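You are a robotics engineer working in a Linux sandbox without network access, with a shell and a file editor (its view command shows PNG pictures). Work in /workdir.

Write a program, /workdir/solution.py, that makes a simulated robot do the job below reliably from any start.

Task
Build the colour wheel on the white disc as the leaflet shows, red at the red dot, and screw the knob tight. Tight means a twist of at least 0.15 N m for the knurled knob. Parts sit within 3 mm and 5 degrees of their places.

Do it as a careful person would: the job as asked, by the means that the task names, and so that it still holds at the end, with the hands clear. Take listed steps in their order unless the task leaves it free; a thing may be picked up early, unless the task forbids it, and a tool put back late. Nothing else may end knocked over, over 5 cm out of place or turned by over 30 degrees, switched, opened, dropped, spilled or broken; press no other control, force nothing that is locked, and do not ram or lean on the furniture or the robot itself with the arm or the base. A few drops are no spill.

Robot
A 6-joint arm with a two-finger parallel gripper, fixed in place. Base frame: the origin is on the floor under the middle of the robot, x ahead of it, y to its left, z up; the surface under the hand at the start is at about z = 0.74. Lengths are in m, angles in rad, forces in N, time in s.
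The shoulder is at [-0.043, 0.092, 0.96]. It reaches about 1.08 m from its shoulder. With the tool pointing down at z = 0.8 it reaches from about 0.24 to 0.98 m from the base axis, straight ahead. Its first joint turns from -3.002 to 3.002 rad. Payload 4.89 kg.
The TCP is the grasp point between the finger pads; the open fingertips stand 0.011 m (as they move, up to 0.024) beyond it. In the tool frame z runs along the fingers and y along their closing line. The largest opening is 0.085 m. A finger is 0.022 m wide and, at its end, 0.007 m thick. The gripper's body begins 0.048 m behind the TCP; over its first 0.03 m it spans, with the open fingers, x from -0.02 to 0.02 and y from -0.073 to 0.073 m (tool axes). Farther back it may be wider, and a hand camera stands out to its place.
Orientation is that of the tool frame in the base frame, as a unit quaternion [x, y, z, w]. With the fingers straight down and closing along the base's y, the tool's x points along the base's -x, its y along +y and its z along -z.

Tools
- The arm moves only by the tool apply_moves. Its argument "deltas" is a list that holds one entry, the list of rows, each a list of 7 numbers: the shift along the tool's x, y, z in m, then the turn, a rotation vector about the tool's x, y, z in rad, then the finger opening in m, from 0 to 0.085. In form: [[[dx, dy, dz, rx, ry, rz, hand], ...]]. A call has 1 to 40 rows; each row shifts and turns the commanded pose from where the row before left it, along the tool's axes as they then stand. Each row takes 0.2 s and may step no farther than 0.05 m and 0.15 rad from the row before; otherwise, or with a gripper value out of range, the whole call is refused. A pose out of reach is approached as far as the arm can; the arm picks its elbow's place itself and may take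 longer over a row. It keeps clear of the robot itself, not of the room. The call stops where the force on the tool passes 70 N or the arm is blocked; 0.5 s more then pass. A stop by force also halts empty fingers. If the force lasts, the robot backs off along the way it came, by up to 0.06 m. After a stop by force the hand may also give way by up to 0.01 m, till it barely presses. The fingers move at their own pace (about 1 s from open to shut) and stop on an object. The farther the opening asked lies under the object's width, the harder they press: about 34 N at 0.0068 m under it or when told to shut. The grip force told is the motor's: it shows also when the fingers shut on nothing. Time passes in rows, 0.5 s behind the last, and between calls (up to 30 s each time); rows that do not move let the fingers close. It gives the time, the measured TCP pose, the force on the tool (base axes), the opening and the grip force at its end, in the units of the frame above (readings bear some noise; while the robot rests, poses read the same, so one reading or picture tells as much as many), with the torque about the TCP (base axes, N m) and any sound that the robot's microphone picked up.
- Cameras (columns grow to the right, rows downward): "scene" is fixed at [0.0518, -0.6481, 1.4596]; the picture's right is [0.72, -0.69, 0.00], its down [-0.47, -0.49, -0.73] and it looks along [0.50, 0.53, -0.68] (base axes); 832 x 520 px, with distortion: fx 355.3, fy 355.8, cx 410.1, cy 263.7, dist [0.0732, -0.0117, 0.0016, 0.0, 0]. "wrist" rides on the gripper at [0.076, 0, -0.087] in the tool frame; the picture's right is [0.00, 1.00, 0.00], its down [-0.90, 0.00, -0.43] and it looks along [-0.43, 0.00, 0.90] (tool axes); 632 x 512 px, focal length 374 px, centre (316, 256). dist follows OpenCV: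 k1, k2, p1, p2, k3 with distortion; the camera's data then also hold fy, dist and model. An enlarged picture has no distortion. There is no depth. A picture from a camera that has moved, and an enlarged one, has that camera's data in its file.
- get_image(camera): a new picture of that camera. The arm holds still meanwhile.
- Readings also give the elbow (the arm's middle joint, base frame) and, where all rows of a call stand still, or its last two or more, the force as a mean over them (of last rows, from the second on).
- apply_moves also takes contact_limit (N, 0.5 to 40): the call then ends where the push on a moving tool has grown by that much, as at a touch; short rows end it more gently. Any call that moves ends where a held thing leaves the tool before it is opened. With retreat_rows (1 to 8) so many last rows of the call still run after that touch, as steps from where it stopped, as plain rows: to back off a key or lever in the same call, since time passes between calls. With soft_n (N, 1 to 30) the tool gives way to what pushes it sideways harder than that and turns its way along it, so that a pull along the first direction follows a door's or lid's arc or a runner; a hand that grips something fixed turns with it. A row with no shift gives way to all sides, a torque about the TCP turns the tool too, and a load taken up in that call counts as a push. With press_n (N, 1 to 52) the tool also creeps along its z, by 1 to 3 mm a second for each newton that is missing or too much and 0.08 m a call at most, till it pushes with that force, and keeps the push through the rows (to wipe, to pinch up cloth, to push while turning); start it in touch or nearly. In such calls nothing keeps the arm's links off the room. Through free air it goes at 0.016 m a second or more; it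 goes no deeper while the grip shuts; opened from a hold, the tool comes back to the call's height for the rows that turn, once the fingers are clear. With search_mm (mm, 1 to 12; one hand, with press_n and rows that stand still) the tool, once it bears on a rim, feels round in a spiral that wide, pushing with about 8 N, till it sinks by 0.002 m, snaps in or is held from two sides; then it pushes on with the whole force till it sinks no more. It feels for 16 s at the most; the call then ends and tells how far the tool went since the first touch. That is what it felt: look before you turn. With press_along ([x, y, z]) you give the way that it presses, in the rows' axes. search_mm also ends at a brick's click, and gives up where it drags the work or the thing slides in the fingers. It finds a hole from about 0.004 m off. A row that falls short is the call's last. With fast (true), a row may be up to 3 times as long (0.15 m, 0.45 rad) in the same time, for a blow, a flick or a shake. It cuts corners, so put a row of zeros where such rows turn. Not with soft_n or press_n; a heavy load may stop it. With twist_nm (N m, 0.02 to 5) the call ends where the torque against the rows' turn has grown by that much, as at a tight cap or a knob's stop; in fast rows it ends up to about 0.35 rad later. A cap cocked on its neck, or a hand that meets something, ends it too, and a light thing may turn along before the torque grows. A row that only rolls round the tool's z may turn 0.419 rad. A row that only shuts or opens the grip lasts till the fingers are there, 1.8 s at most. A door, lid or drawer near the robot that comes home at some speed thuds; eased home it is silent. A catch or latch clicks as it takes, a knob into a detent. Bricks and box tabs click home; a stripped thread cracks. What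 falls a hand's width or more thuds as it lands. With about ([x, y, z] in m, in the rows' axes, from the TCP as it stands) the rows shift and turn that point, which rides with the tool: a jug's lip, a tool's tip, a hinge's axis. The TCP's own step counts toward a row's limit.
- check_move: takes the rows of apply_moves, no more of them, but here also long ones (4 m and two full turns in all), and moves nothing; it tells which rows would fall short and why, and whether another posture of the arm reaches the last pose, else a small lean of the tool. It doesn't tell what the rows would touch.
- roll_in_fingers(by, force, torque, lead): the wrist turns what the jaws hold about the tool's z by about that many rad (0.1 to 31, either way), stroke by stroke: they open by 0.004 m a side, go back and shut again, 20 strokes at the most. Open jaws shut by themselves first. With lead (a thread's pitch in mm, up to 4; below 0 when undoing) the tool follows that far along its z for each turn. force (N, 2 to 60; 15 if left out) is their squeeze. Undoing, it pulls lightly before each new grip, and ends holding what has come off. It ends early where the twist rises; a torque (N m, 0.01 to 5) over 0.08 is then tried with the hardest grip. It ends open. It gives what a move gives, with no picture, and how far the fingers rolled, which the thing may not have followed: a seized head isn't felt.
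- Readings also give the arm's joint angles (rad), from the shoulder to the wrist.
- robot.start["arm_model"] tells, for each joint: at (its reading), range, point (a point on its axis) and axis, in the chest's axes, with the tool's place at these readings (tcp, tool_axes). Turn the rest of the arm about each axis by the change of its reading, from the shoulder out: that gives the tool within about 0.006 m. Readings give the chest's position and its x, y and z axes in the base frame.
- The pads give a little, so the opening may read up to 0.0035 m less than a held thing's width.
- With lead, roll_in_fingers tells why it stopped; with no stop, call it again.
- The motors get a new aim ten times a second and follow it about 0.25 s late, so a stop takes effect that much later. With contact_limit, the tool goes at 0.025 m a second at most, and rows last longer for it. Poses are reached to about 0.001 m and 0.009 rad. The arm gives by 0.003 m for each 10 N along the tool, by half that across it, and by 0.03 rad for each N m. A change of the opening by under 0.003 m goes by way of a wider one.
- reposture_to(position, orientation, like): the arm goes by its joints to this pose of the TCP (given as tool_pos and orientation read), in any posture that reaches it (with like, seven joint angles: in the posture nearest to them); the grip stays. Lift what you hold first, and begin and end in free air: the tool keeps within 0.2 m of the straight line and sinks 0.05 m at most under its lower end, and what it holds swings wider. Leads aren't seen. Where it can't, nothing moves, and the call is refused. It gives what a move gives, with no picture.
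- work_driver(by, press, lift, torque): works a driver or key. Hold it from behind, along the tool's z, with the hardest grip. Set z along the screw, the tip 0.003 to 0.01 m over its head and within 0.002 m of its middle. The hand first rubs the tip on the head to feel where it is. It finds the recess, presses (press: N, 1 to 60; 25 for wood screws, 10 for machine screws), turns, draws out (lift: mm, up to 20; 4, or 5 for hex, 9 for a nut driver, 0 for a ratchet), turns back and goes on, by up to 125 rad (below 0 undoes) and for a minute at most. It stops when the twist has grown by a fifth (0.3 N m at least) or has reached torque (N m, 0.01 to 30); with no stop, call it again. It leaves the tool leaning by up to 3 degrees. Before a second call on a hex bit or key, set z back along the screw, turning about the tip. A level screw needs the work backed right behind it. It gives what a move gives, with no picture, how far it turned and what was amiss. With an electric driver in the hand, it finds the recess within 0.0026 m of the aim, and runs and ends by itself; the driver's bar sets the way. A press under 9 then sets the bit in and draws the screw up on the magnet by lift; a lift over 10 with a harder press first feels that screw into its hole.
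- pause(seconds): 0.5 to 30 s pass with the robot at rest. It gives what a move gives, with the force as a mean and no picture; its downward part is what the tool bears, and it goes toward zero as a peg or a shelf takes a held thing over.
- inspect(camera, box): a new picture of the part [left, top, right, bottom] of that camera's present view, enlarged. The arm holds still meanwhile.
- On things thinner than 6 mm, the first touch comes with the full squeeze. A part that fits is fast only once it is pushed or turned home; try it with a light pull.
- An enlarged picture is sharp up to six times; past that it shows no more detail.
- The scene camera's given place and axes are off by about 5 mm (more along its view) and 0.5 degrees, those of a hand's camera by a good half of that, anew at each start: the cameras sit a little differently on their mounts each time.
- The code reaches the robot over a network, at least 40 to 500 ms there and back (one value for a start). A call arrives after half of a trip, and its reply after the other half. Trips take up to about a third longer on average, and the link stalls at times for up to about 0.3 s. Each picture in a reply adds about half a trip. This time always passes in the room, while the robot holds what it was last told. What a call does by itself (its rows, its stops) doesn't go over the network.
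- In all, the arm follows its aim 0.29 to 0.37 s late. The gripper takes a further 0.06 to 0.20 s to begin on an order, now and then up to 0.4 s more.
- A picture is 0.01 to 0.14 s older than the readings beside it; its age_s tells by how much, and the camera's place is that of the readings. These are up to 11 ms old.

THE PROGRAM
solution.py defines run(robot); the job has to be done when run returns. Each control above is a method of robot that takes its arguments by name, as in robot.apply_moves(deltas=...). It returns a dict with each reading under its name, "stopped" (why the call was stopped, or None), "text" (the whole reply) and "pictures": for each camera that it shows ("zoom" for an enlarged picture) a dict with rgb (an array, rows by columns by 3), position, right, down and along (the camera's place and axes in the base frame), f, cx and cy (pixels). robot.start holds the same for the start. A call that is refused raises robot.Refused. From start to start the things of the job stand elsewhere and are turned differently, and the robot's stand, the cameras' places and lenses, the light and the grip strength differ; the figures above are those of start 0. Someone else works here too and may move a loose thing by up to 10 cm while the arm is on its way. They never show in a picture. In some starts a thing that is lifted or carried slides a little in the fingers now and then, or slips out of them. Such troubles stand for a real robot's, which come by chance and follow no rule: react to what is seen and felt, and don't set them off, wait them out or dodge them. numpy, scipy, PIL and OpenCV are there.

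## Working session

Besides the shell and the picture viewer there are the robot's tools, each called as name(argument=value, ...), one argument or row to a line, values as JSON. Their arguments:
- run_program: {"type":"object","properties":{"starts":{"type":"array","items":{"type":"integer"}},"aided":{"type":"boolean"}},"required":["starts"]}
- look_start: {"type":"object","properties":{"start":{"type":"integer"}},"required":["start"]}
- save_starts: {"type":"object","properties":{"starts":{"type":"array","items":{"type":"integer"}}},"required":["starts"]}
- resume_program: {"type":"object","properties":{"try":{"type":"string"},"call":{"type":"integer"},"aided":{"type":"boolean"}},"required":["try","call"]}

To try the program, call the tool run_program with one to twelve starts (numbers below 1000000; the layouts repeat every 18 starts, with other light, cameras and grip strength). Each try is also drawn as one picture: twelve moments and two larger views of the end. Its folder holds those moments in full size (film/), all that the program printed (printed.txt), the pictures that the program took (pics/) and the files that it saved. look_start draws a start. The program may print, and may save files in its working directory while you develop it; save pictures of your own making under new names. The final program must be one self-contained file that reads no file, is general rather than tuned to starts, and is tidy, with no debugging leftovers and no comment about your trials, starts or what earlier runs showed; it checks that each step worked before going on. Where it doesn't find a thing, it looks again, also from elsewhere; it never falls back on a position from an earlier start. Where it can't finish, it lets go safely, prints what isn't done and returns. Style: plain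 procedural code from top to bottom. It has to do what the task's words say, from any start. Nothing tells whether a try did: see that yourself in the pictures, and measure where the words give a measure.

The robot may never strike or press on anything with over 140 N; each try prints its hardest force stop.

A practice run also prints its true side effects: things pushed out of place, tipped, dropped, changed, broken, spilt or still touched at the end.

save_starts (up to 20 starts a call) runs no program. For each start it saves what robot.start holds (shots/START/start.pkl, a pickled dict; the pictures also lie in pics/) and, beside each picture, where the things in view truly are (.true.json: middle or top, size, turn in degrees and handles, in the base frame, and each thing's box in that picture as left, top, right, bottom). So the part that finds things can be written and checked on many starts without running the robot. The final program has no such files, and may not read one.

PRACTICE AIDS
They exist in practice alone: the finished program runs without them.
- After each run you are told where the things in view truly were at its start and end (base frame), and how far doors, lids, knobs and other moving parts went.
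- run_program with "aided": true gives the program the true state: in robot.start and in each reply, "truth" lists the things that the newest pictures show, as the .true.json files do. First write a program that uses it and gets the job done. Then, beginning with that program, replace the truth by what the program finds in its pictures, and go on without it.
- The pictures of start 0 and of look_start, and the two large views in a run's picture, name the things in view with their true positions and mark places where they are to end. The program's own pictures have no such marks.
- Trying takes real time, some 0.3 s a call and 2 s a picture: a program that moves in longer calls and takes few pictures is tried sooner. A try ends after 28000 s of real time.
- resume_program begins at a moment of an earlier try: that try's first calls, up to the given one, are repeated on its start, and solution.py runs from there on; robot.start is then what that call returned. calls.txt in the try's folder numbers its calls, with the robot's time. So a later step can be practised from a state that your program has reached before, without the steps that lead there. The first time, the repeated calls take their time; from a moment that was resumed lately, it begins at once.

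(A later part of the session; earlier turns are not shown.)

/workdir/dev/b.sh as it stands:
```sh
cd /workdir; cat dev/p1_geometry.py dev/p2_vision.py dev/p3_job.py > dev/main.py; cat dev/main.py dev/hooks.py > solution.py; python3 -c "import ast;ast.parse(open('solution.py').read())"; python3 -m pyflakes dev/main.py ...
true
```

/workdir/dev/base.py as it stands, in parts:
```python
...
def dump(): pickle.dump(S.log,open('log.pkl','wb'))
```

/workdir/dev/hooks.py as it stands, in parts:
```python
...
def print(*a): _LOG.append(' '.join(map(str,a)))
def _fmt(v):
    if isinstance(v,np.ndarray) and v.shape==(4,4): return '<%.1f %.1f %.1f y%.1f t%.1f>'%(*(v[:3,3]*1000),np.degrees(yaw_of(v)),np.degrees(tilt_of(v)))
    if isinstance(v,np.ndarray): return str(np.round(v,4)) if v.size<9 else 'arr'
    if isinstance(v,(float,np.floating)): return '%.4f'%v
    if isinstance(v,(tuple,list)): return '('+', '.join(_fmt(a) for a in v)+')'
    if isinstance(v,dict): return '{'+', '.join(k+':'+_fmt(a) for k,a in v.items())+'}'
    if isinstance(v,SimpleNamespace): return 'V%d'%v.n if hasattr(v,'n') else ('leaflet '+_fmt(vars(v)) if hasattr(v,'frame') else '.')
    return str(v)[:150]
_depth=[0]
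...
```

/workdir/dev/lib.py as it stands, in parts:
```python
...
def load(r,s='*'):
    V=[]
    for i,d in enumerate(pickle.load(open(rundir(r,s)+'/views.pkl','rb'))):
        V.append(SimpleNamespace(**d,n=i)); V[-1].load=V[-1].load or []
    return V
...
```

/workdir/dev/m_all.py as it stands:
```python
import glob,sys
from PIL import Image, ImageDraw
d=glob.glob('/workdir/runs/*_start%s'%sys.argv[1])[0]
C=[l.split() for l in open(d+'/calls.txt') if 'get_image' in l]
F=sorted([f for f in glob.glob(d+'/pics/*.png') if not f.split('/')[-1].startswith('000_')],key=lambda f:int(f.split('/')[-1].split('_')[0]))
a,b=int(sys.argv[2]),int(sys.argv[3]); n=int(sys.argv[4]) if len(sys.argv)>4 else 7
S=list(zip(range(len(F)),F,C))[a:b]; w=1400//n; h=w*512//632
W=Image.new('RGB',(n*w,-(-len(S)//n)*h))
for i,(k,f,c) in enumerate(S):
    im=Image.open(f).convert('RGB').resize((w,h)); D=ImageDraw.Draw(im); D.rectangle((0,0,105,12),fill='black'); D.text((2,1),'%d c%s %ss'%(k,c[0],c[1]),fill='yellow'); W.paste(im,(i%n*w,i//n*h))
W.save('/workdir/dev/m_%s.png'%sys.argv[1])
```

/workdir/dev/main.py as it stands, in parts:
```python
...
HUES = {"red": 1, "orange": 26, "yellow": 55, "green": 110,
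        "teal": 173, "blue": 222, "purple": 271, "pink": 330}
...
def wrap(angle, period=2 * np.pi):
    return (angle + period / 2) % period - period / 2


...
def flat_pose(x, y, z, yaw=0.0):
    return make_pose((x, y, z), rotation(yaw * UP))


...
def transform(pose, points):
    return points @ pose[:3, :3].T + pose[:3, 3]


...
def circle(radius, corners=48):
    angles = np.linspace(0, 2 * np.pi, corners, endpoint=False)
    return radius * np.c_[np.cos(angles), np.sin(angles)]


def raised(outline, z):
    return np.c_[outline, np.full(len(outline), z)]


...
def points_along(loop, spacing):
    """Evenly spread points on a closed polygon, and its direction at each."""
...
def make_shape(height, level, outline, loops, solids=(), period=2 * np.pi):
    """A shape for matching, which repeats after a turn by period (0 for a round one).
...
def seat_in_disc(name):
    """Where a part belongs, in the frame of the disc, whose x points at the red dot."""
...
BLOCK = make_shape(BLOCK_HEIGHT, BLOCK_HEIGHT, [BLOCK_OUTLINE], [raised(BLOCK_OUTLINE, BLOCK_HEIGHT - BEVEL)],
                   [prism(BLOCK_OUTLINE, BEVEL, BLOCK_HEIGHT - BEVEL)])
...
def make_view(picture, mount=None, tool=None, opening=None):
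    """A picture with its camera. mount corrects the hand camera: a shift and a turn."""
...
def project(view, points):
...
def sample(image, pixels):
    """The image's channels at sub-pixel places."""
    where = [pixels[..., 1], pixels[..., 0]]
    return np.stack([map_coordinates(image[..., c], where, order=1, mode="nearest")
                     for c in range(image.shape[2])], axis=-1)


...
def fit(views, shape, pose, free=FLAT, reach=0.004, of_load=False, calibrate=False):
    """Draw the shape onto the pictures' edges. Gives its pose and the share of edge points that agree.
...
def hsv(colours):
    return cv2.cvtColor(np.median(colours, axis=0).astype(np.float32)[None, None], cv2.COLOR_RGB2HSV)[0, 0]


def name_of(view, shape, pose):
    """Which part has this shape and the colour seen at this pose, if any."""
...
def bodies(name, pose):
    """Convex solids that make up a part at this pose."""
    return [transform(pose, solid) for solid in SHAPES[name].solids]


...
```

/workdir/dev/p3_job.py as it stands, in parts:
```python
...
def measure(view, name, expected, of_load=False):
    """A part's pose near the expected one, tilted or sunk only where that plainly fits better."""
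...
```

View /workdir/dev/m_64444.png

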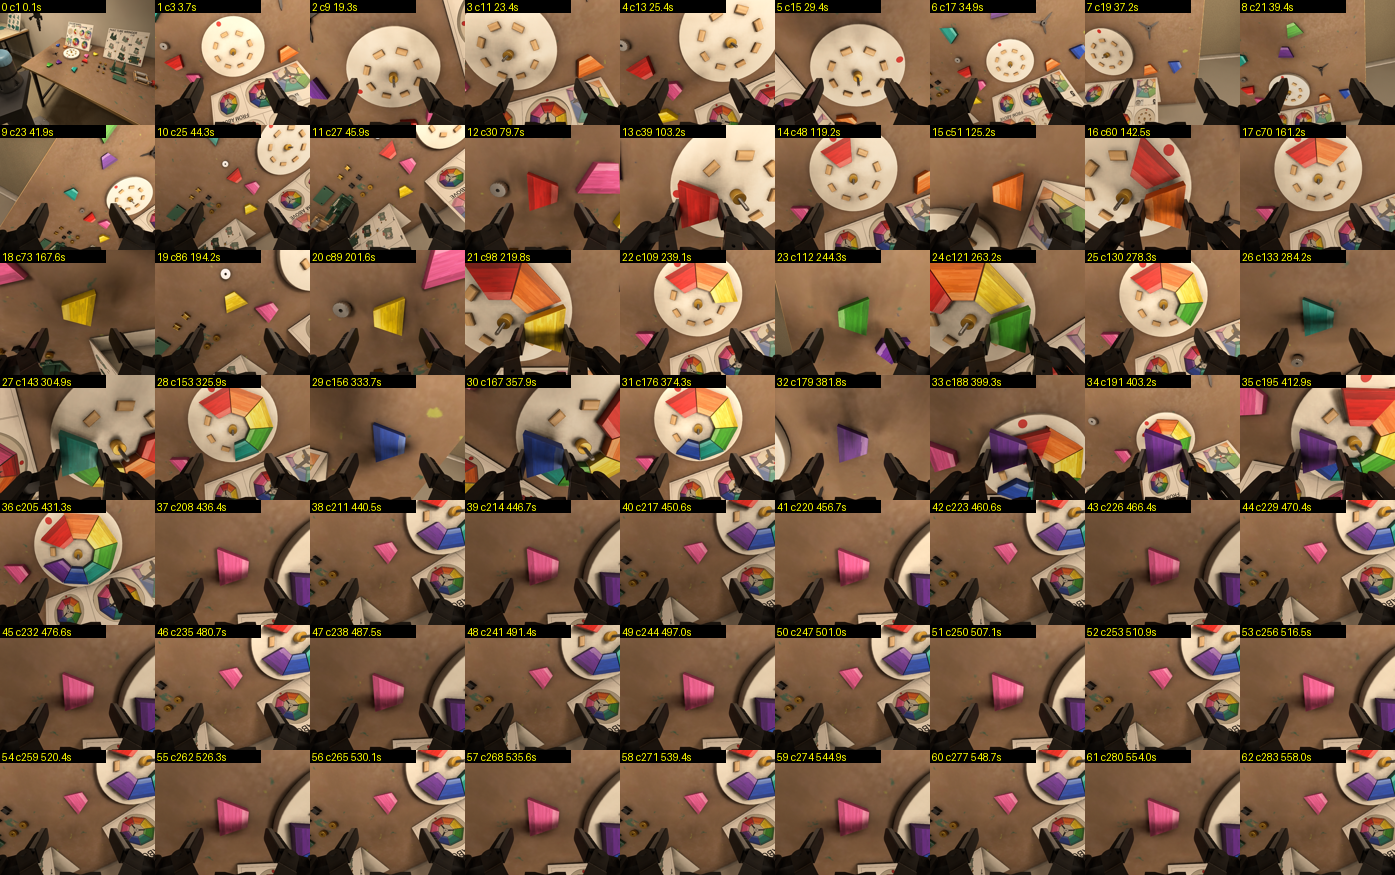

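```bash
cd /workdir && python3 dev/m_all.py 64444 31 37 3; sed -n 176,208p runs/039_start64444/calls.txt | tr '\n' ';'; ls runs/039_start64444/film
```

```text
176 374.3 s get_image;177 380.2 s apply_moves;178 381.7 s apply_moves;179 381.8 s get_image;180 384.1 s apply_moves;181 386.0 s apply_moves;182 388.1 s apply_moves;183 390.6 s apply_moves;184 392.1 s apply_moves;185 393.4 s apply_moves;186 397.1 s apply_moves;187 399.2 s apply_moves;188 399.3 s get_image;189 401.3 s apply_moves;190 403.2 s apply_moves;191 403.2 s get_image;192 407.4 s apply_moves;193 410.5 s apply_moves;194 412.8 s apply_moves;195 412.9 s get_image;196 415.3 s apply_moves;197 416.6 s apply_moves;198 419.1 s apply_moves;199 421.1 s apply_moves;200 423.2 s apply_moves;201 425.5 s apply_moves;202 427.4 s apply_moves;203 428.9 s apply_moves;204 431.2 s apply_moves;205 431.3 s get_image;206 434.9 s apply_moves;207 436.4 s apply_moves;208 436.4 s get_image;00_0s.png
01_23s.png
02_78s.png
03_102s.png
04_131s.png
05_170s.png
06_213s.png
07_267s.png
08_334s.png
09_397s.png
10_495s.png
11_589s.png
```

View /workdir/dev/m_64444.png

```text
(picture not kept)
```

```bash
cd /workdir && cat dev/hooks.py
```

```text
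# ======== development hooks
import pickle as _pk, time as _time
_L=[]; _J=[None]
import builtins as _b
_LOG=[]
def print(*a): _LOG.append(' '.join(map(str,a)))
def _fmt(v):
    if isinstance(v,np.ndarray) and v.shape==(4,4): return '<%.1f %.1f %.1f y%.1f t%.1f>'%(*(v[:3,3]*1000),np.degrees(yaw_of(v)),np.degrees(tilt_of(v)))
    if isinstance(v,np.ndarray): return str(np.round(v,4)) if v.size<9 else 'arr'
    if isinstance(v,(float,np.floating)): return '%.4f'%v
    if isinstance(v,(tuple,list)): return '('+', '.join(_fmt(a) for a in v)+')'
    if isinstance(v,dict): return '{'+', '.join(k+':'+_fmt(a) for k,a in v.items())+'}'
    if isinstance(v,SimpleNamespace): return 'V%d'%v.n if hasattr(v,'n') else ('leaflet '+_fmt(vars(v)) if hasattr(v,'frame') else '.')
    return str(v)[:150]
_depth=[0]
def _trace(name,pre=False):
    f=globals()[name]
    def g(*a,**k):
        if pre: print('  '*_depth[0]+'>',name,_fmt([x for x in a if isinstance(x,(str,float))]),'t=%.0f'%_J[0].reply['time'] if _J[0] else '')
        _depth[0]+=1
        try: r=f(*a,**k)
        finally: _depth[0]-=1
        if not pre or r is not None: print('  '*_depth[0]+name,_fmt([x for x in a if isinstance(x,(str,float))]),'=',_fmt(r))
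        return r
    globals()[name]=g
for _n in 'calibrate survey fit_part pick_up put_in lay_down locate find_disc tighten press'.split(): _trace(_n,True)
for _n in 'disc_in parts_in find_leaflet fallen_part plan_grip free_spot touch_down'.split(): _trace(_n)
_note=note
def note(job,reply):
    _J[0]=job; r=_note(job,reply)
    extra=[l[:90] for l in reply['text'].split('\n') if not l.startswith(('time','tool_pos','orient','ft_','mean force','width','grasp_f','joint','elbow','chest','stopped in'))]
    if r or extra: print('  '*_depth[0]+'! t=%.0f'%reply['time'],_fmt(job.tool),'F',reply['ft_force'],'w',reply['width'],(r or '')[:110],extra)
    return r
_look=look
def look(job):
    v=_look(job); v.n=len(_L)
    _L.append(dict(rgb=cv2.imencode('.png',(v.rgb*255).round().astype(np.uint8))[1],**{k:getattr(v,k) for k in('tool','opening','camera','focal','centre','lens','load')},mount=job.mount.copy(),
        holding=job.holding,grip=None if job.grip is None else job.grip.copy(),disc=job.disc,fitted=dict(job.fitted),loose=dict(job.loose),leaflet=job.leaflet,truth=job.reply.get('truth')))
    return v
_fit=fit
def fit(views,shape,pose,*a,**k):
    p,ag=_fit(views,shape,pose,*a,**k)
    import sys; who=sys._getframe(1).f_code.co_name
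    if who not in('parts_in','fallen_part','<genexpr>','measure'):
        d=np.linalg.inv(pose)@p
        print('  '*_depth[0]+'fit',who,_fmt(views),_fmt(p),'d',np.round(d[:3,3]*1000,1),np.round(np.degrees(Rotation.from_matrix(d[:3,:3]).as_rotvec()),1),'ag %.2f'%ag, np.round(views[0].mount*1000,1) if k.get('calibrate') else '')
    return p,ag
_let_go=let_go
def let_go(job):
    print('  '*_depth[0]+'let_go',_fmt(np.linalg.inv(job.disc@seat_in_disc(job.holding))@job.tool@job.grip),job.reply['ft_force'],'tool tilt %.1f roll %.0f'%(np.degrees(tilt_of(job.tool)),np.degrees(roll_of(job.tool)))); _let_go(job)
_measure=measure
def measure(view,name,pose,of_load=False):
    p,ag=_measure(view,name,pose,of_load); d=np.linalg.inv(pose)@p
    print('  '*_depth[0]+'measure',name,_fmt(view),_fmt(p),'d',np.round(d[:3,3]*1000,1),np.round(np.degrees(Rotation.from_matrix(d[:3,:3]).as_rotvec()),1),'ag %.2f'%ag)
    return p,ag
_hover=hover
def hover(job,name,height):
    r=_hover(job,name,height)
    if not r: print('  '*_depth[0]+'hover FALSE', job.holding, _fmt(job.grip))
    return r
_sip=seen_in_place
def seen_in_place(job,name,view):
    r=_sip(job,name,view)
    if not r: print('  '*_depth[0]+'NOT seen_in_place',name)
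    return r
_run=run
def run(robot):
    t0=_time.process_time()
    try: _run(robot)
    finally:
        _pk.dump(_L,open('views.pkl','wb')); print('cpu %.0f'%(_time.process_time()-t0),'pictures',len(_L)); open('log.txt','w').write('\n'.join(_LOG)+'\n'); _b.print([l for l in _LOG if l.startswith(('stopped','the wheel'))])
_tighten=tighten
def tighten(job):
    real=job.robot
    class Spy:
        Refused=real.Refused
        def __getattr__(self,n): return getattr(real,n)
        def roll_in_fingers(self,**k):
            r=real.roll_in_fingers(**k)
            if r['stopped'] or k['by']<1:
                T={t['name']:t['yaw'] for t in real.get_image(camera='wrist').get('truth') or []}
                print('TIGHT',k['torque'],'reached' if r['stopped'] else 'not',T.get('knurled knob'),T.get('wheel disc'))
            return r
    job.robot=Spy()
    try: _tighten(job)
    finally: job.robot=real
```

```bash
cd /workdir && mkdir -p dev/v39 && cp dev/p?_*.py dev/main.py dev/v39/ && cat >> dev/hooks.py <<'E'
_move=move
def move(job,*targets,**k):
    import sys
    a=job.aim.copy(); r=_move(job,*targets,**k)
    if sys._getframe(1).f_code.co_name=='carry' and targets:
        low=lambda t:(np.vstack(bodies(job.holding,t@job.grip))[:,2].min()-job.table)*1000
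        print('  '*_depth[0]+'carry t=%.1f'%job.reply['time'],[(round(t[0,3]*1000),round(t[1,3]*1000),round(low(t))) for t in (a,*targets)],'end',_fmt(job.tool),'low %.1f'%low(job.tool),'F',job.reply['ft_force'])
    return r
E
sh dev/b.sh
```

```text
(no output)
```

run_program(
  starts=[64444],
  aided=true,
)

```text
start 64444: the program ran to its end; ended at 571 s after 297 calls; force stops 0; side effects: none; picture: runs/040_start64444/film.png
truly, at the start (base frame, m): wheel disc middle [0.665, 0.34, 0.773], turned -45.0 degrees; red colour block middle [0.792, 0.138, 0.748], turned 132.0 degrees; orange colour block middle [0.612, 0.539, 0.748], turned -34.0 degrees; yellow colour block middle [0.977, 0.212, 0.748], turned -60.0 degrees; green colour block middle [0.348, 0.21, 0.748], turned -39.0 degrees; teal colour block middle [0.611, 0.05, 0.748], turned -138.0 degrees; blue colour block middle [0.509, 0.632, 0.748], turned -115.0 degrees; purple colour block middle [0.46, 0.223, 0.748], turned -59.0 degrees; pink colour block middle [0.845, 0.224, 0.748], turned -138.0 degrees; three-armed pointer middle [0.453, 0.404, 0.747], turned 11.0 degrees; knurled knob middle [0.729, 0.091, 0.748], turned 148.0 degrees
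truly, at the end (base frame, m): wheel disc middle [0.665, 0.34, 0.773], turned -45.0 degrees; red colour block middle [0.618, 0.293, 0.77], turned 135.0 degrees; orange colour block middle [0.599, 0.34, 0.77], turned 90.0 degrees; yellow colour block middle [0.618, 0.386, 0.77], turned 45.0 degrees; green colour block middle [0.664, 0.406, 0.77], turned 0.0 degrees; teal colour block middle [0.711, 0.386, 0.77], turned -45.0 degrees; blue colour block middle [0.73, 0.339, 0.77], turned -90.0 degrees; purple colour block middle [0.711, 0.293, 0.77], turned -135.0 degrees; pink colour block middle [0.845, 0.224, 0.748], turned -138.0 degrees; three-armed pointer middle [0.453, 0.404, 0.747], turned 11.0 degrees; knurled knob middle [0.729, 0.091, 0.748], turned 148.0 degrees; thumb nut middle [0.955, 0.043, 0.748], turned -45.0 degrees; pressure block middle [0.905, -0.007, 0.747], turned -41.0 degrees; leaflet middle [0.845, 0.525, 0.873], turned -44.0 degrees; thumb nut middle [0.997, 0.0, 0.748], turned -45.0 degrees; brass spacer middle [0.859, -0.053, 0.746], turned -50.0 degrees
['stopped: the pink part could not be put in its place; not done: pink, pointer, knob']
```

```bash
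cd /workdir && grep -n "fit_part (purple" runs/040_start64444/log.txt; awk '/fit_part \(purple/{p=1} p{print}' runs/040_start64444/log.txt | head -36 | cut -c1-520; grep -n "calibrate" runs/040_start64444/log.txt | cut -c1-200
```

```text
111:> fit_part (purple) t=366
> fit_part (purple) t=366
  > pick_up (purple) t=366
    plan_grip (purple) = ((0, (0, 0), 3.1416, 0.0520, 0.0630, 0.0040, True), 0.0000, True)
    measure purple V31 <459.7 222.7 740.0 y-59.5 t0.0> d [-0.5 -0.7  0. ] [ 0.   0.  -0.2] ag 1.00
  pick_up (purple) = True
  > put_in (purple) t=384
    carry t=385.2 [(460, 223, 0), (460, 223, 32)] end <460.2 222.4 796.4 y-59.3 t0.2> low 32.1 F [-0.2, 0.1, -0.3]
    carry t=388.9 [(460, 223, 32), (478, 228, 32), (496, 233, 32), (514, 238, 32), (531, 243, 48), (549, 248, 48), (567, 253, 48), (585, 258, 48), (603, 263, 48), (621, 268, 48), (639, 273, 49), (657, 278, 76), (675, 282, 76), (693, 287, 76), (711, 292, 76)] end <712.3 292.9 839.5 y-134.7 t0.3> low 75.5 F [0.2, -0.2, -0.5]
    measure purple V32 <711.9 293.3 790.0 y-135.0 t0.1> d [0.1 0.4 0. ] [-0.   0.  -0.1] ag 0.97
    fit fit_disc (V32) <664.4 339.5 740.0 y-135.2 t0.0> d [-0. -0.  0.] [ 0.   0.  -0.1] ag 0.76 
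    let_go <-0.5 0.3 -0.1 y0.1 t0.2> [3.6, -0.5, 1.5] tool tilt 0.3 roll -32
  put_in (purple) = True
  fit fit_disc (V33) <664.5 339.6 740.0 y-135.1 t0.0> d [-0.1 -0.   0. ] [0.  0.  0.1] ag 0.92 
  fit seen_in_place (V33) <711.2 292.6 762.0 y-135.4 t0.0> d [0.1 0.3 0. ] [ 0.   0.  -0.4] ag 0.99 
> fit_part (pink) t=406
  > pick_up (pink) t=406
    plan_grip (pink) = ((0, (0, 0), 3.1416, 0.0520, 0.0630, 0.0040, True), 0.0000, True)
    measure pink V34 <844.8 224.4 740.0 y-138.0 t0.0> d [ 0.1 -0.1  0. ] [ 0.  0. -0.] ag 1.00
    > locate (pink) t=412
      parts_in (0.2800) = {knob:<729.0 90.7 740.0 y0.0 t0.0>, pink:<844.9 224.2 740.0 y-137.9 t0.0>}
  pick_up (pink) = False
  > pick_up (pink) t=416
    plan_grip (pink) = ((0, (0, 0), 3.1416, 0.0520, 0.0630, 0.0040, True), 0.0000, True)
    measure pink V36 <844.7 224.2 740.0 y-138.0 t0.0> d [ 0.1 -0.2  0. ] [ 0.   0.  -0.1] ag 1.00
    > locate (pink) t=421
      parts_in (0.2800) = {knob:<728.9 90.7 740.0 y0.0 t0.0>, pink:<844.9 224.3 740.0 y-137.9 t0.0>}
  pick_up (pink) = False
  > pick_up (pink) t=425
    plan_grip (pink) = ((0, (0, 0), 3.1416, 0.0520, 0.0630, 0.0040, True), 0.0000, True)
    measure pink V38 <844.6 224.2 740.0 y-137.9 t0.0> d [ 0.3 -0.1  0. ] [ 0.   0.  -0.1] ag 1.00
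    > locate (pink) t=432
      parts_in (0.2800) = {pink:<844.9 224.1 740.0 y-137.9 t0.0>}
  pick_up (pink) = False
  > pick_up (pink) t=436
    plan_grip (pink) = ((0, (0, 0), 3.1416, 0.0520, 0.0630, 0.0040, True), 0.0000, True)
    measure pink V40 <844.8 224.4 740.0 y-138.0 t0.0> d [-0.1 -0.3  0. ] [ 0.   0.  -0.1] ag 1.00
1:> calibrate () t=0
```

```bash
cd /workdir && cat dev/lib.py | head -40; cat > dev/t21.py <<'E'
import pickle,glob,json,sys,numpy as np,cv2
from types import SimpleNamespace
from PIL import Image
sys.path.insert(0,'/workdir/dev'); import main as m
from scipy.spatial.transform import Rotation
V=pickle.load(open('/workdir/runs/040_start64444/views.pkl','rb'))
def mk(v):
    rgb=cv2.imdecode(v['rgb'],1).astype(np.float32)/255
    return SimpleNamespace(**{**v,'rgb':rgb,'lab':cv2.cvtColor(rgb,cv2.COLOR_RGB2Lab)})
def cols(view,pose):
    top=np.vstack([m.points_along(m.raised(m.BLOCK_OUTLINE*s,0.016),0.004)[0] for s in (0.4,0.7,0.88)])
    c=m.sample(view.rgb,m.project(view,m.transform(pose,top))); d=c[np.argsort(c.sum(1))[:len(c)//3]]
    return m.hsv(d).round(2),m.hsv(c).round(2)
for i in (34,35,36,37): 
    v=mk(V[i]); p=m.flat_pose(.8448,.2243,.74,np.radians(-138)); print(i,cols(v,p),m.name_of(v,m.BLOCK,p))
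v=mk(V[33]); print('disc white',np.median(m.sample(v.rgb,m.project(v,m.transform(v.disc,m.raised(m.circle(.109,40),.022)))),axis=0))
for n in list(m.HUES)[:7]: print(n,cols(v,v.disc@m.seat_in_disc(n)))
# purple in the hand in the unaided try
d='/workdir/runs/039_start64444'
F=sorted([f for f in glob.glob(d+'/pics/*.png') if not f.split('/')[-1].startswith('000_')],key=lambda f:int(f.split('/')[-1].split('_')[0]))
ref=V[32]; c2t=np.linalg.inv(ref['camera'])@ref['tool']
for k in (33,34,35):
    j=json.load(open(F[k][:-3]+'json')); j['rgb']=np.array(Image.open(F[k]).convert('RGB'))
    v=m.make_view(j,ref['mount'],None,ref['opening']); v.tool=v.camera@c2t
    e=v.tool@ref['grip']; p,ag=m.measure(v,'purple',e,of_load=True); dd=np.linalg.inv(e)@p
    print(k,'tool',(v.tool[:3,3]*1000).round(1),'in hand',(dd[:3,3]*1000).round(1),np.degrees(Rotation.from_matrix(dd[:3,:3]).as_rotvec()).round(1),round(ag,2))
E
python3 dev/t21.py
```

```text
exec(open('/workdir/dev/main.py').read())
import pickle,time,glob,sys
def rundir(r,s='*'): return sorted(glob.glob('/workdir/runs/%03d_start%s'%(int(r),s)))[0]
def load(r,s='*'):
    V=[]
    for i,d in enumerate(pickle.load(open(rundir(r,s)+'/views.pkl','rb'))):
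        V.append(SimpleNamespace(**d,n=i)); V[-1].load=V[-1].load or []
    return V
def dec(v):
    if v.rgb.ndim<3:
        v.rgb=cv2.imdecode(v.rgb,1).astype(np.float32)/255; v.lab=cv2.cvtColor(v.rgb,cv2.COLOR_RGB2Lab)
    return v
def jobof(v): return SimpleNamespace(table=TABLE,fitted=v.fitted,disc=v.disc,leaflet=getattr(v,'leaflet',None) or SimpleNamespace(frame=flat_pose(5,5,0),width=.4),failed=[],loose=v.loose,holding=v.holding,grip=v.grip,tool=v.tool,mount=v.mount)
def overlay(v,shape,pose,of_load=False,covers=(),sc=3,reach=0.0008,size=None,gamma=.7):
    dec(v); mask=unhidden(v,of_load)
    pts,n,t,ok=find_edges(v,shape,pose,mask,reach)
    px=project(v,transform(pose,pts))
    im=cv2.resize((v.rgb**gamma*255).astype(np.uint8)[...,::-1],None,fx=sc,fy=sc,interpolation=cv2.INTER_CUBIC)
    f=lambda p:tuple(((p+.5)*sc-.5).round().astype(int).tolist())
    for a,b,o in zip(px,t,ok):
        cv2.circle(im,f(a),2,(0,255,0) if o else (0,0,255),-1)
        if o: cv2.line(im,f(a),f(b),(0,255,255),1)
    if size:
        c=f(project(v,transform(pose,np.array([0,0,shape.level])))); im=cv2.getRectSubPix(im,size,c)
    cv2.putText(im,'V%d'%v.n,(5,20),0,.7,(255,255,255),2)
    return im
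def plain(v,gamma=.8):
    im=(dec(v).rgb**gamma*255).astype(np.uint8)[...,::-1].copy(); cv2.putText(im,'V%d'%v.n,(5,20),0,.7,(0,255,255),2); return im
def mont(ims,nc,out='/workdir/dev/a.png'):
    ims=list(ims)
    while len(ims)%nc: ims.append(ims[0]*0)
    cv2.imwrite(out,np.vstack([np.hstack(ims[i:i+nc]) for i in range(0,len(ims),nc)]))
def allv(sh): return np.vstack(sh.loops+sh.solids)
def collect(v,sh,P,reach,covers=(),of_load=False):
    pts,n,t,ok=find_edges(v,sh,P,unhidden(v,of_load),reach)
    A=allv(sh); segs=[];o=0
    for l in sh.loops:
        segs+=[(o+i,o+(i+1)%len(l)) for i in range(len(l))]; o+=len(l)
    for s in sh.solids:
        h=cv2.convexHull(project(v,transform(P,s)).astype(np.float32),returnPoints=False)[:,0]
34 (array([347.96,   0.65,   0.4 ], dtype=float32), array([344.28,   0.59,   0.74], dtype=float32)) red
35 (array([342.72,   0.6 ,   0.74], dtype=float32), array([341.85,   0.61,   0.87], dtype=float32)) pink
36 (array([348.23,   0.65,   0.39], dtype=float32), array([343.3 ,   0.6 ,   0.71], dtype=float32)) red
37 (array([342.56,   0.61,   0.77], dtype=float32), array([342.02,   0.6 ,   0.9 ], dtype=float32)) pink
disc white [0.8594373  0.7680638  0.63981354]
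red (array([4.79, 0.71, 0.74], dtype=float32), array([4.15, 0.73, 0.89], dtype=float32))
orange (array([20.46,  0.69,  0.87], dtype=float32), array([22.69,  0.7 ,  0.95], dtype=float32))
yellow (array([45.39,  0.74,  0.89], dtype=float32), array([50.04,  0.67,  0.94], dtype=float32))
green (array([101.6 ,   0.68,   0.51], dtype=float32), array([103.25,   0.7 ,   0.6 ], dtype=float32))
teal (array([163.85,   0.67,   0.42], dtype=float32), array([164.21,   0.68,   0.48], dtype=float32))
blue (array([226.41,   0.68,   0.4 ], dtype=float32), array([225.2 ,   0.71,   0.5 ], dtype=float32))
purple (array([284.11,   0.57,   0.34], dtype=float32), array([283.82,   0.61,   0.45], dtype=float32))
33 tool [710.3 291.  820.9] in hand [ -0.4   0.4 -10.6] [ 1.1 -1.   0.4] 0.93
34 tool [637.  334.6 991.7] in hand [ -0.6   0.5 -10.7] [ 1.1 -0.8  0.3] 0.94
35 tool [777.4 342.1 823.8] in hand [ -0.7   0.4 -10.8] [ 0.8 -0.6  0.4] 0.98
```

View /workdir/runs/039_start64444/film/09_397s.png

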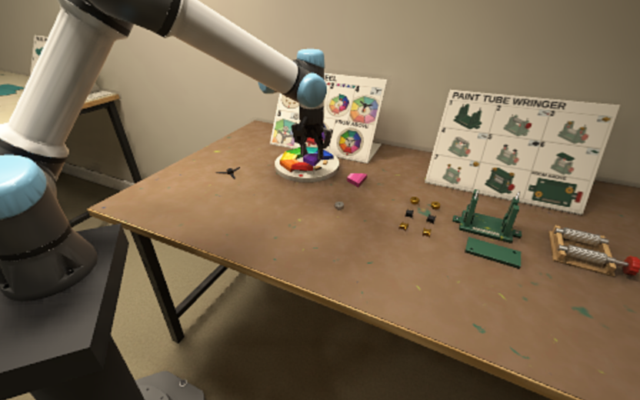

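```bash
cd /workdir && ls shots/0 shots/0/pics; python3 -c "
import json,glob
f=sorted(glob.glob('/workdir/shots/0/**/*scene*.true.json',recursive=True))[0]; print(json.load(open(f))[:2] if isinstance(json.load(open(f)),list) else str(json.load(open(f)))[:600])"; nproc
cat > dev/t22.py <<'E'
import pickle,glob,json,sys,numpy as np,cv2,re
from types import SimpleNamespace
from PIL import Image
from multiprocessing import Pool
sys.path.insert(0,'/workdir/dev/v39'); import main as m
def truth(s):
    T={}
    for k in range(s%18,78,18):
        for f in glob.glob('/workdir/shots/%d/**/*.true.json'%k,recursive=True):
            J=json.load(open(f)); J=J if isinstance(J,list) else J['things']
            for t in J: T[t['name']]=t
    return T
def one(d):
    s=int(d.split('start')[1]); T=truth(s); out=[]; whites=[]
    F=sorted([f for f in glob.glob(d+'/pics/*wrist.png') if not f.split('/')[-1].startswith('000_')],key=lambda f:int(f.split('/')[-1].split('_')[0]))
    D=T['wheel disc']; disc=m.flat_pose(*D['centre'][:2],.74,np.radians(D['yaw']-90))
    for i,f in enumerate(F[:60]):
        j=json.load(open(f[:-3]+'json')); j['rgb']=np.array(Image.open(f).convert('RGB')); v=m.make_view(j)
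        inside=lambda px:(px[:,0]>5)&(px[:,0]<626)&(px[:,1]>5)&(px[:,1]<330)
        if i<5:
            px=m.project(v,m.transform(disc,m.raised(np.vstack([m.circle(r,40) for r in (.035,.09)]),.022))); whites.append(m.sample(v.rgb,px[inside(px)]))
        for n in m.HUES:
            t=T.get(n+' colour block')
            for kind,p in (('loose',t and m.flat_pose(*t['centre'][:2],.74,np.radians(t['yaw']))),('seat',disc@m.seat_in_disc(n))):
                if p is None or not inside(m.project(v,m.transform(p,m.BLOCK.loops[0]))).all(): continue
                p2,ag=m.fit([v],m.BLOCK,p,m.FLAT,0.006) if kind=='loose' else m.fit([v],m.make_shape(.016,.016,[],m.BLOCK.loops),p,m.FLAT,0.006)
                if ag<0.85: continue
                top=np.vstack([m.points_along(m.raised(m.BLOCK_OUTLINE*q,0.016),0.004)[0] for q in (0.4,0.7,0.88)])
                out.append((s,n,kind,i,float(v.camera[2,3]-.74),m.sample(v.rgb,m.project(v,m.transform(p2,top)))))
    return s,np.vstack(whites),out
if __name__=='__main__':
    R={}
    for d in sorted(glob.glob('/workdir/runs/0[2-4]?_start*')):
        if len(glob.glob(d+'/pics/*wrist.png'))>35: R.setdefault(d.split('start')[1],d)
    with Pool(4) as P: res=P.map(one,list(R.values()),1)
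    pickle.dump(res,open('/workdir/dev/hues.pkl','wb')); print(len(res),sum(len(r[2]) for r in res))
E
OMP_NUM_THREADS=1 timeout 570 python3 dev/t22.py
```

```text
shots/0:
pics
start.pkl

shots/0/pics:
000_scene.json
000_scene.png
000_scene.true.json
000_wrist.json
000_wrist.png
000_wrist.true.json
{'time_s': 0.0, 'things': [{'name': 'wheel disc', 'centre': [0.7, 0.375, 0.773], 'size': [0.232, 0.232, 0.066], 'yaw': -45.0, 'tilt': 0, 'foot_top_z': [0.74, 0.806], 'box': [316, 168, 379, 206]}, {'name': 'red colour block', 'centre': [0.504, 0.168, 0.748], 'size': [0.074, 0.052, 0.016], 'yaw': 89.0, 'tilt': 0, 'foot_top_z': [0.74, 0.756], 'box': [323, 227, 347, 245]}, {'name': 'orange colour block', 'centre': [0.457, 0.469, 0.748], 'size': [0.074, 0.052, 0.016], 'yaw': -99.0, 'tilt': 0, 'foot_top_z': [0.74, 0.756], 'box': [267, 193, 288, 208]}, {'name': 'yellow colour block', 'centre': [0.896
2
60 2103
```

```bash
cd /workdir && cat > dev/t23.py <<'E'
import pickle,sys,numpy as np
sys.path.insert(0,'/workdir/dev/v39'); import main as m
res=pickle.load(open('/workdir/dev/hues.pkl','rb'))
W={s:np.median(w[w.max(1)<0.98] if (w.max(1)<0.98).sum()>20 else w,axis=0) for s,w,_ in res}
print('B/R',sorted((round(float(w[2]/w[0]),2),s) for s,w in W.items())[::6], 'G/mean',np.percentile([w[1]*2/(w[0]+w[2]) for w in W.values()],[0,50,100]).round(2))
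print('unclipped share',np.percentile([(w.max(1)<0.98).mean() for _,w,_ in res],[0,10,50]).round(2))
for power in (0,0.7,1,1.3):
  for mode in ('dark','med'):
    H={n:[] for n in m.HUES}
    for s,_,out in res:
        g=(W[s]/W[s].max())**power
        for _,n,kind,i,z,c in out:
            c=c/g
            if mode=='dark': c=c[np.argsort(c.sum(1))[:len(c)//3]]
            H[n].append(m.wrap(m.hsv(c)[0]-m.HUES[n],360)+m.HUES[n])
    N=list(H); gaps=[round(float(m.wrap(min(H[N[(k+1)%8]])-max(H[N[k]]),360))) for k in range(8)]
    print(power,mode,' '.join('%s %.0f/%.0f/%.0f'%(n[:3],min(h),np.median(h),max(h)) for n,h in H.items()),gaps)
E
python3 dev/t23.py
```

```text
B/R [(0.75, 1034), (0.79, 19), (0.83, 44), (0.84, 34), (0.86, 33), (0.87, 1026), (0.89, 1029), (0.91, 5), (0.94, 43), (0.97, 37)] G/mean [1.   1.02 1.06]
unclipped share [0.13 0.48 0.86]
0 dark red -2/3/5 ora 18/22/29 yel 45/51/60 gre 98/108/121 tea 161/171/181 blu 224/228/236 pur 259/272/292 pin 323/336/344 [12, 16, 39, 39, 44, 24, 31, 14]
0 med red -1/2/5 ora 19/25/42 yel 47/55/61 gre 100/109/120 tea 163/172/180 blu 223/226/233 pur 262/273/287 pin 312/333/343 [14, 4, 40, 42, 43, 28, 25, 16]
0.7 dark red -2/1/3 ora 17/21/29 yel 49/52/67 gre 108/113/121 tea 173/177/182 blu 226/228/232 pur 259/266/272 pin 323/329/334 [15, 20, 41, 52, 45, 27, 51, 24]
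0.7 med red -2/1/2 ora 19/24/41 yel 50/57/71 gre 109/113/120 tea 174/178/181 blu 224/226/231 pur 260/267/272 pin 312/327/332 [17, 9, 38, 54, 43, 29, 40, 26]
1 dark red -2/-0/2 ora 17/21/30 yel 50/52/71 gre 112/115/123 tea 177/180/183 blu 227/228/231 pur 257/264/269 pin 321/326/330 [15, 20, 40, 54, 44, 27, 53, 28]
1 med red -2/-0/2 ora 19/24/40 yel 51/58/76 gre 111/115/121 tea 178/181/183 blu 224/226/231 pur 260/265/269 pin 307/324/329 [18, 11, 35, 58, 41, 29, 39, 29]
1.3 dark red -4/-1/1 ora 17/21/30 yel 51/54/75 gre 112/116/125 tea 179/183/187 blu 227/228/231 pur 255/262/266 pin 313/323/328 [16, 20, 37, 54, 40, 24, 46, 28]
1.3 med red -4/-1/1 ora 19/24/42 yel 52/59/83 gre 113/116/123 tea 179/183/187 blu 224/227/230 pur 258/263/267 pin 295/321/326 [18, 9, 30, 56, 38, 27, 29, 30]
```

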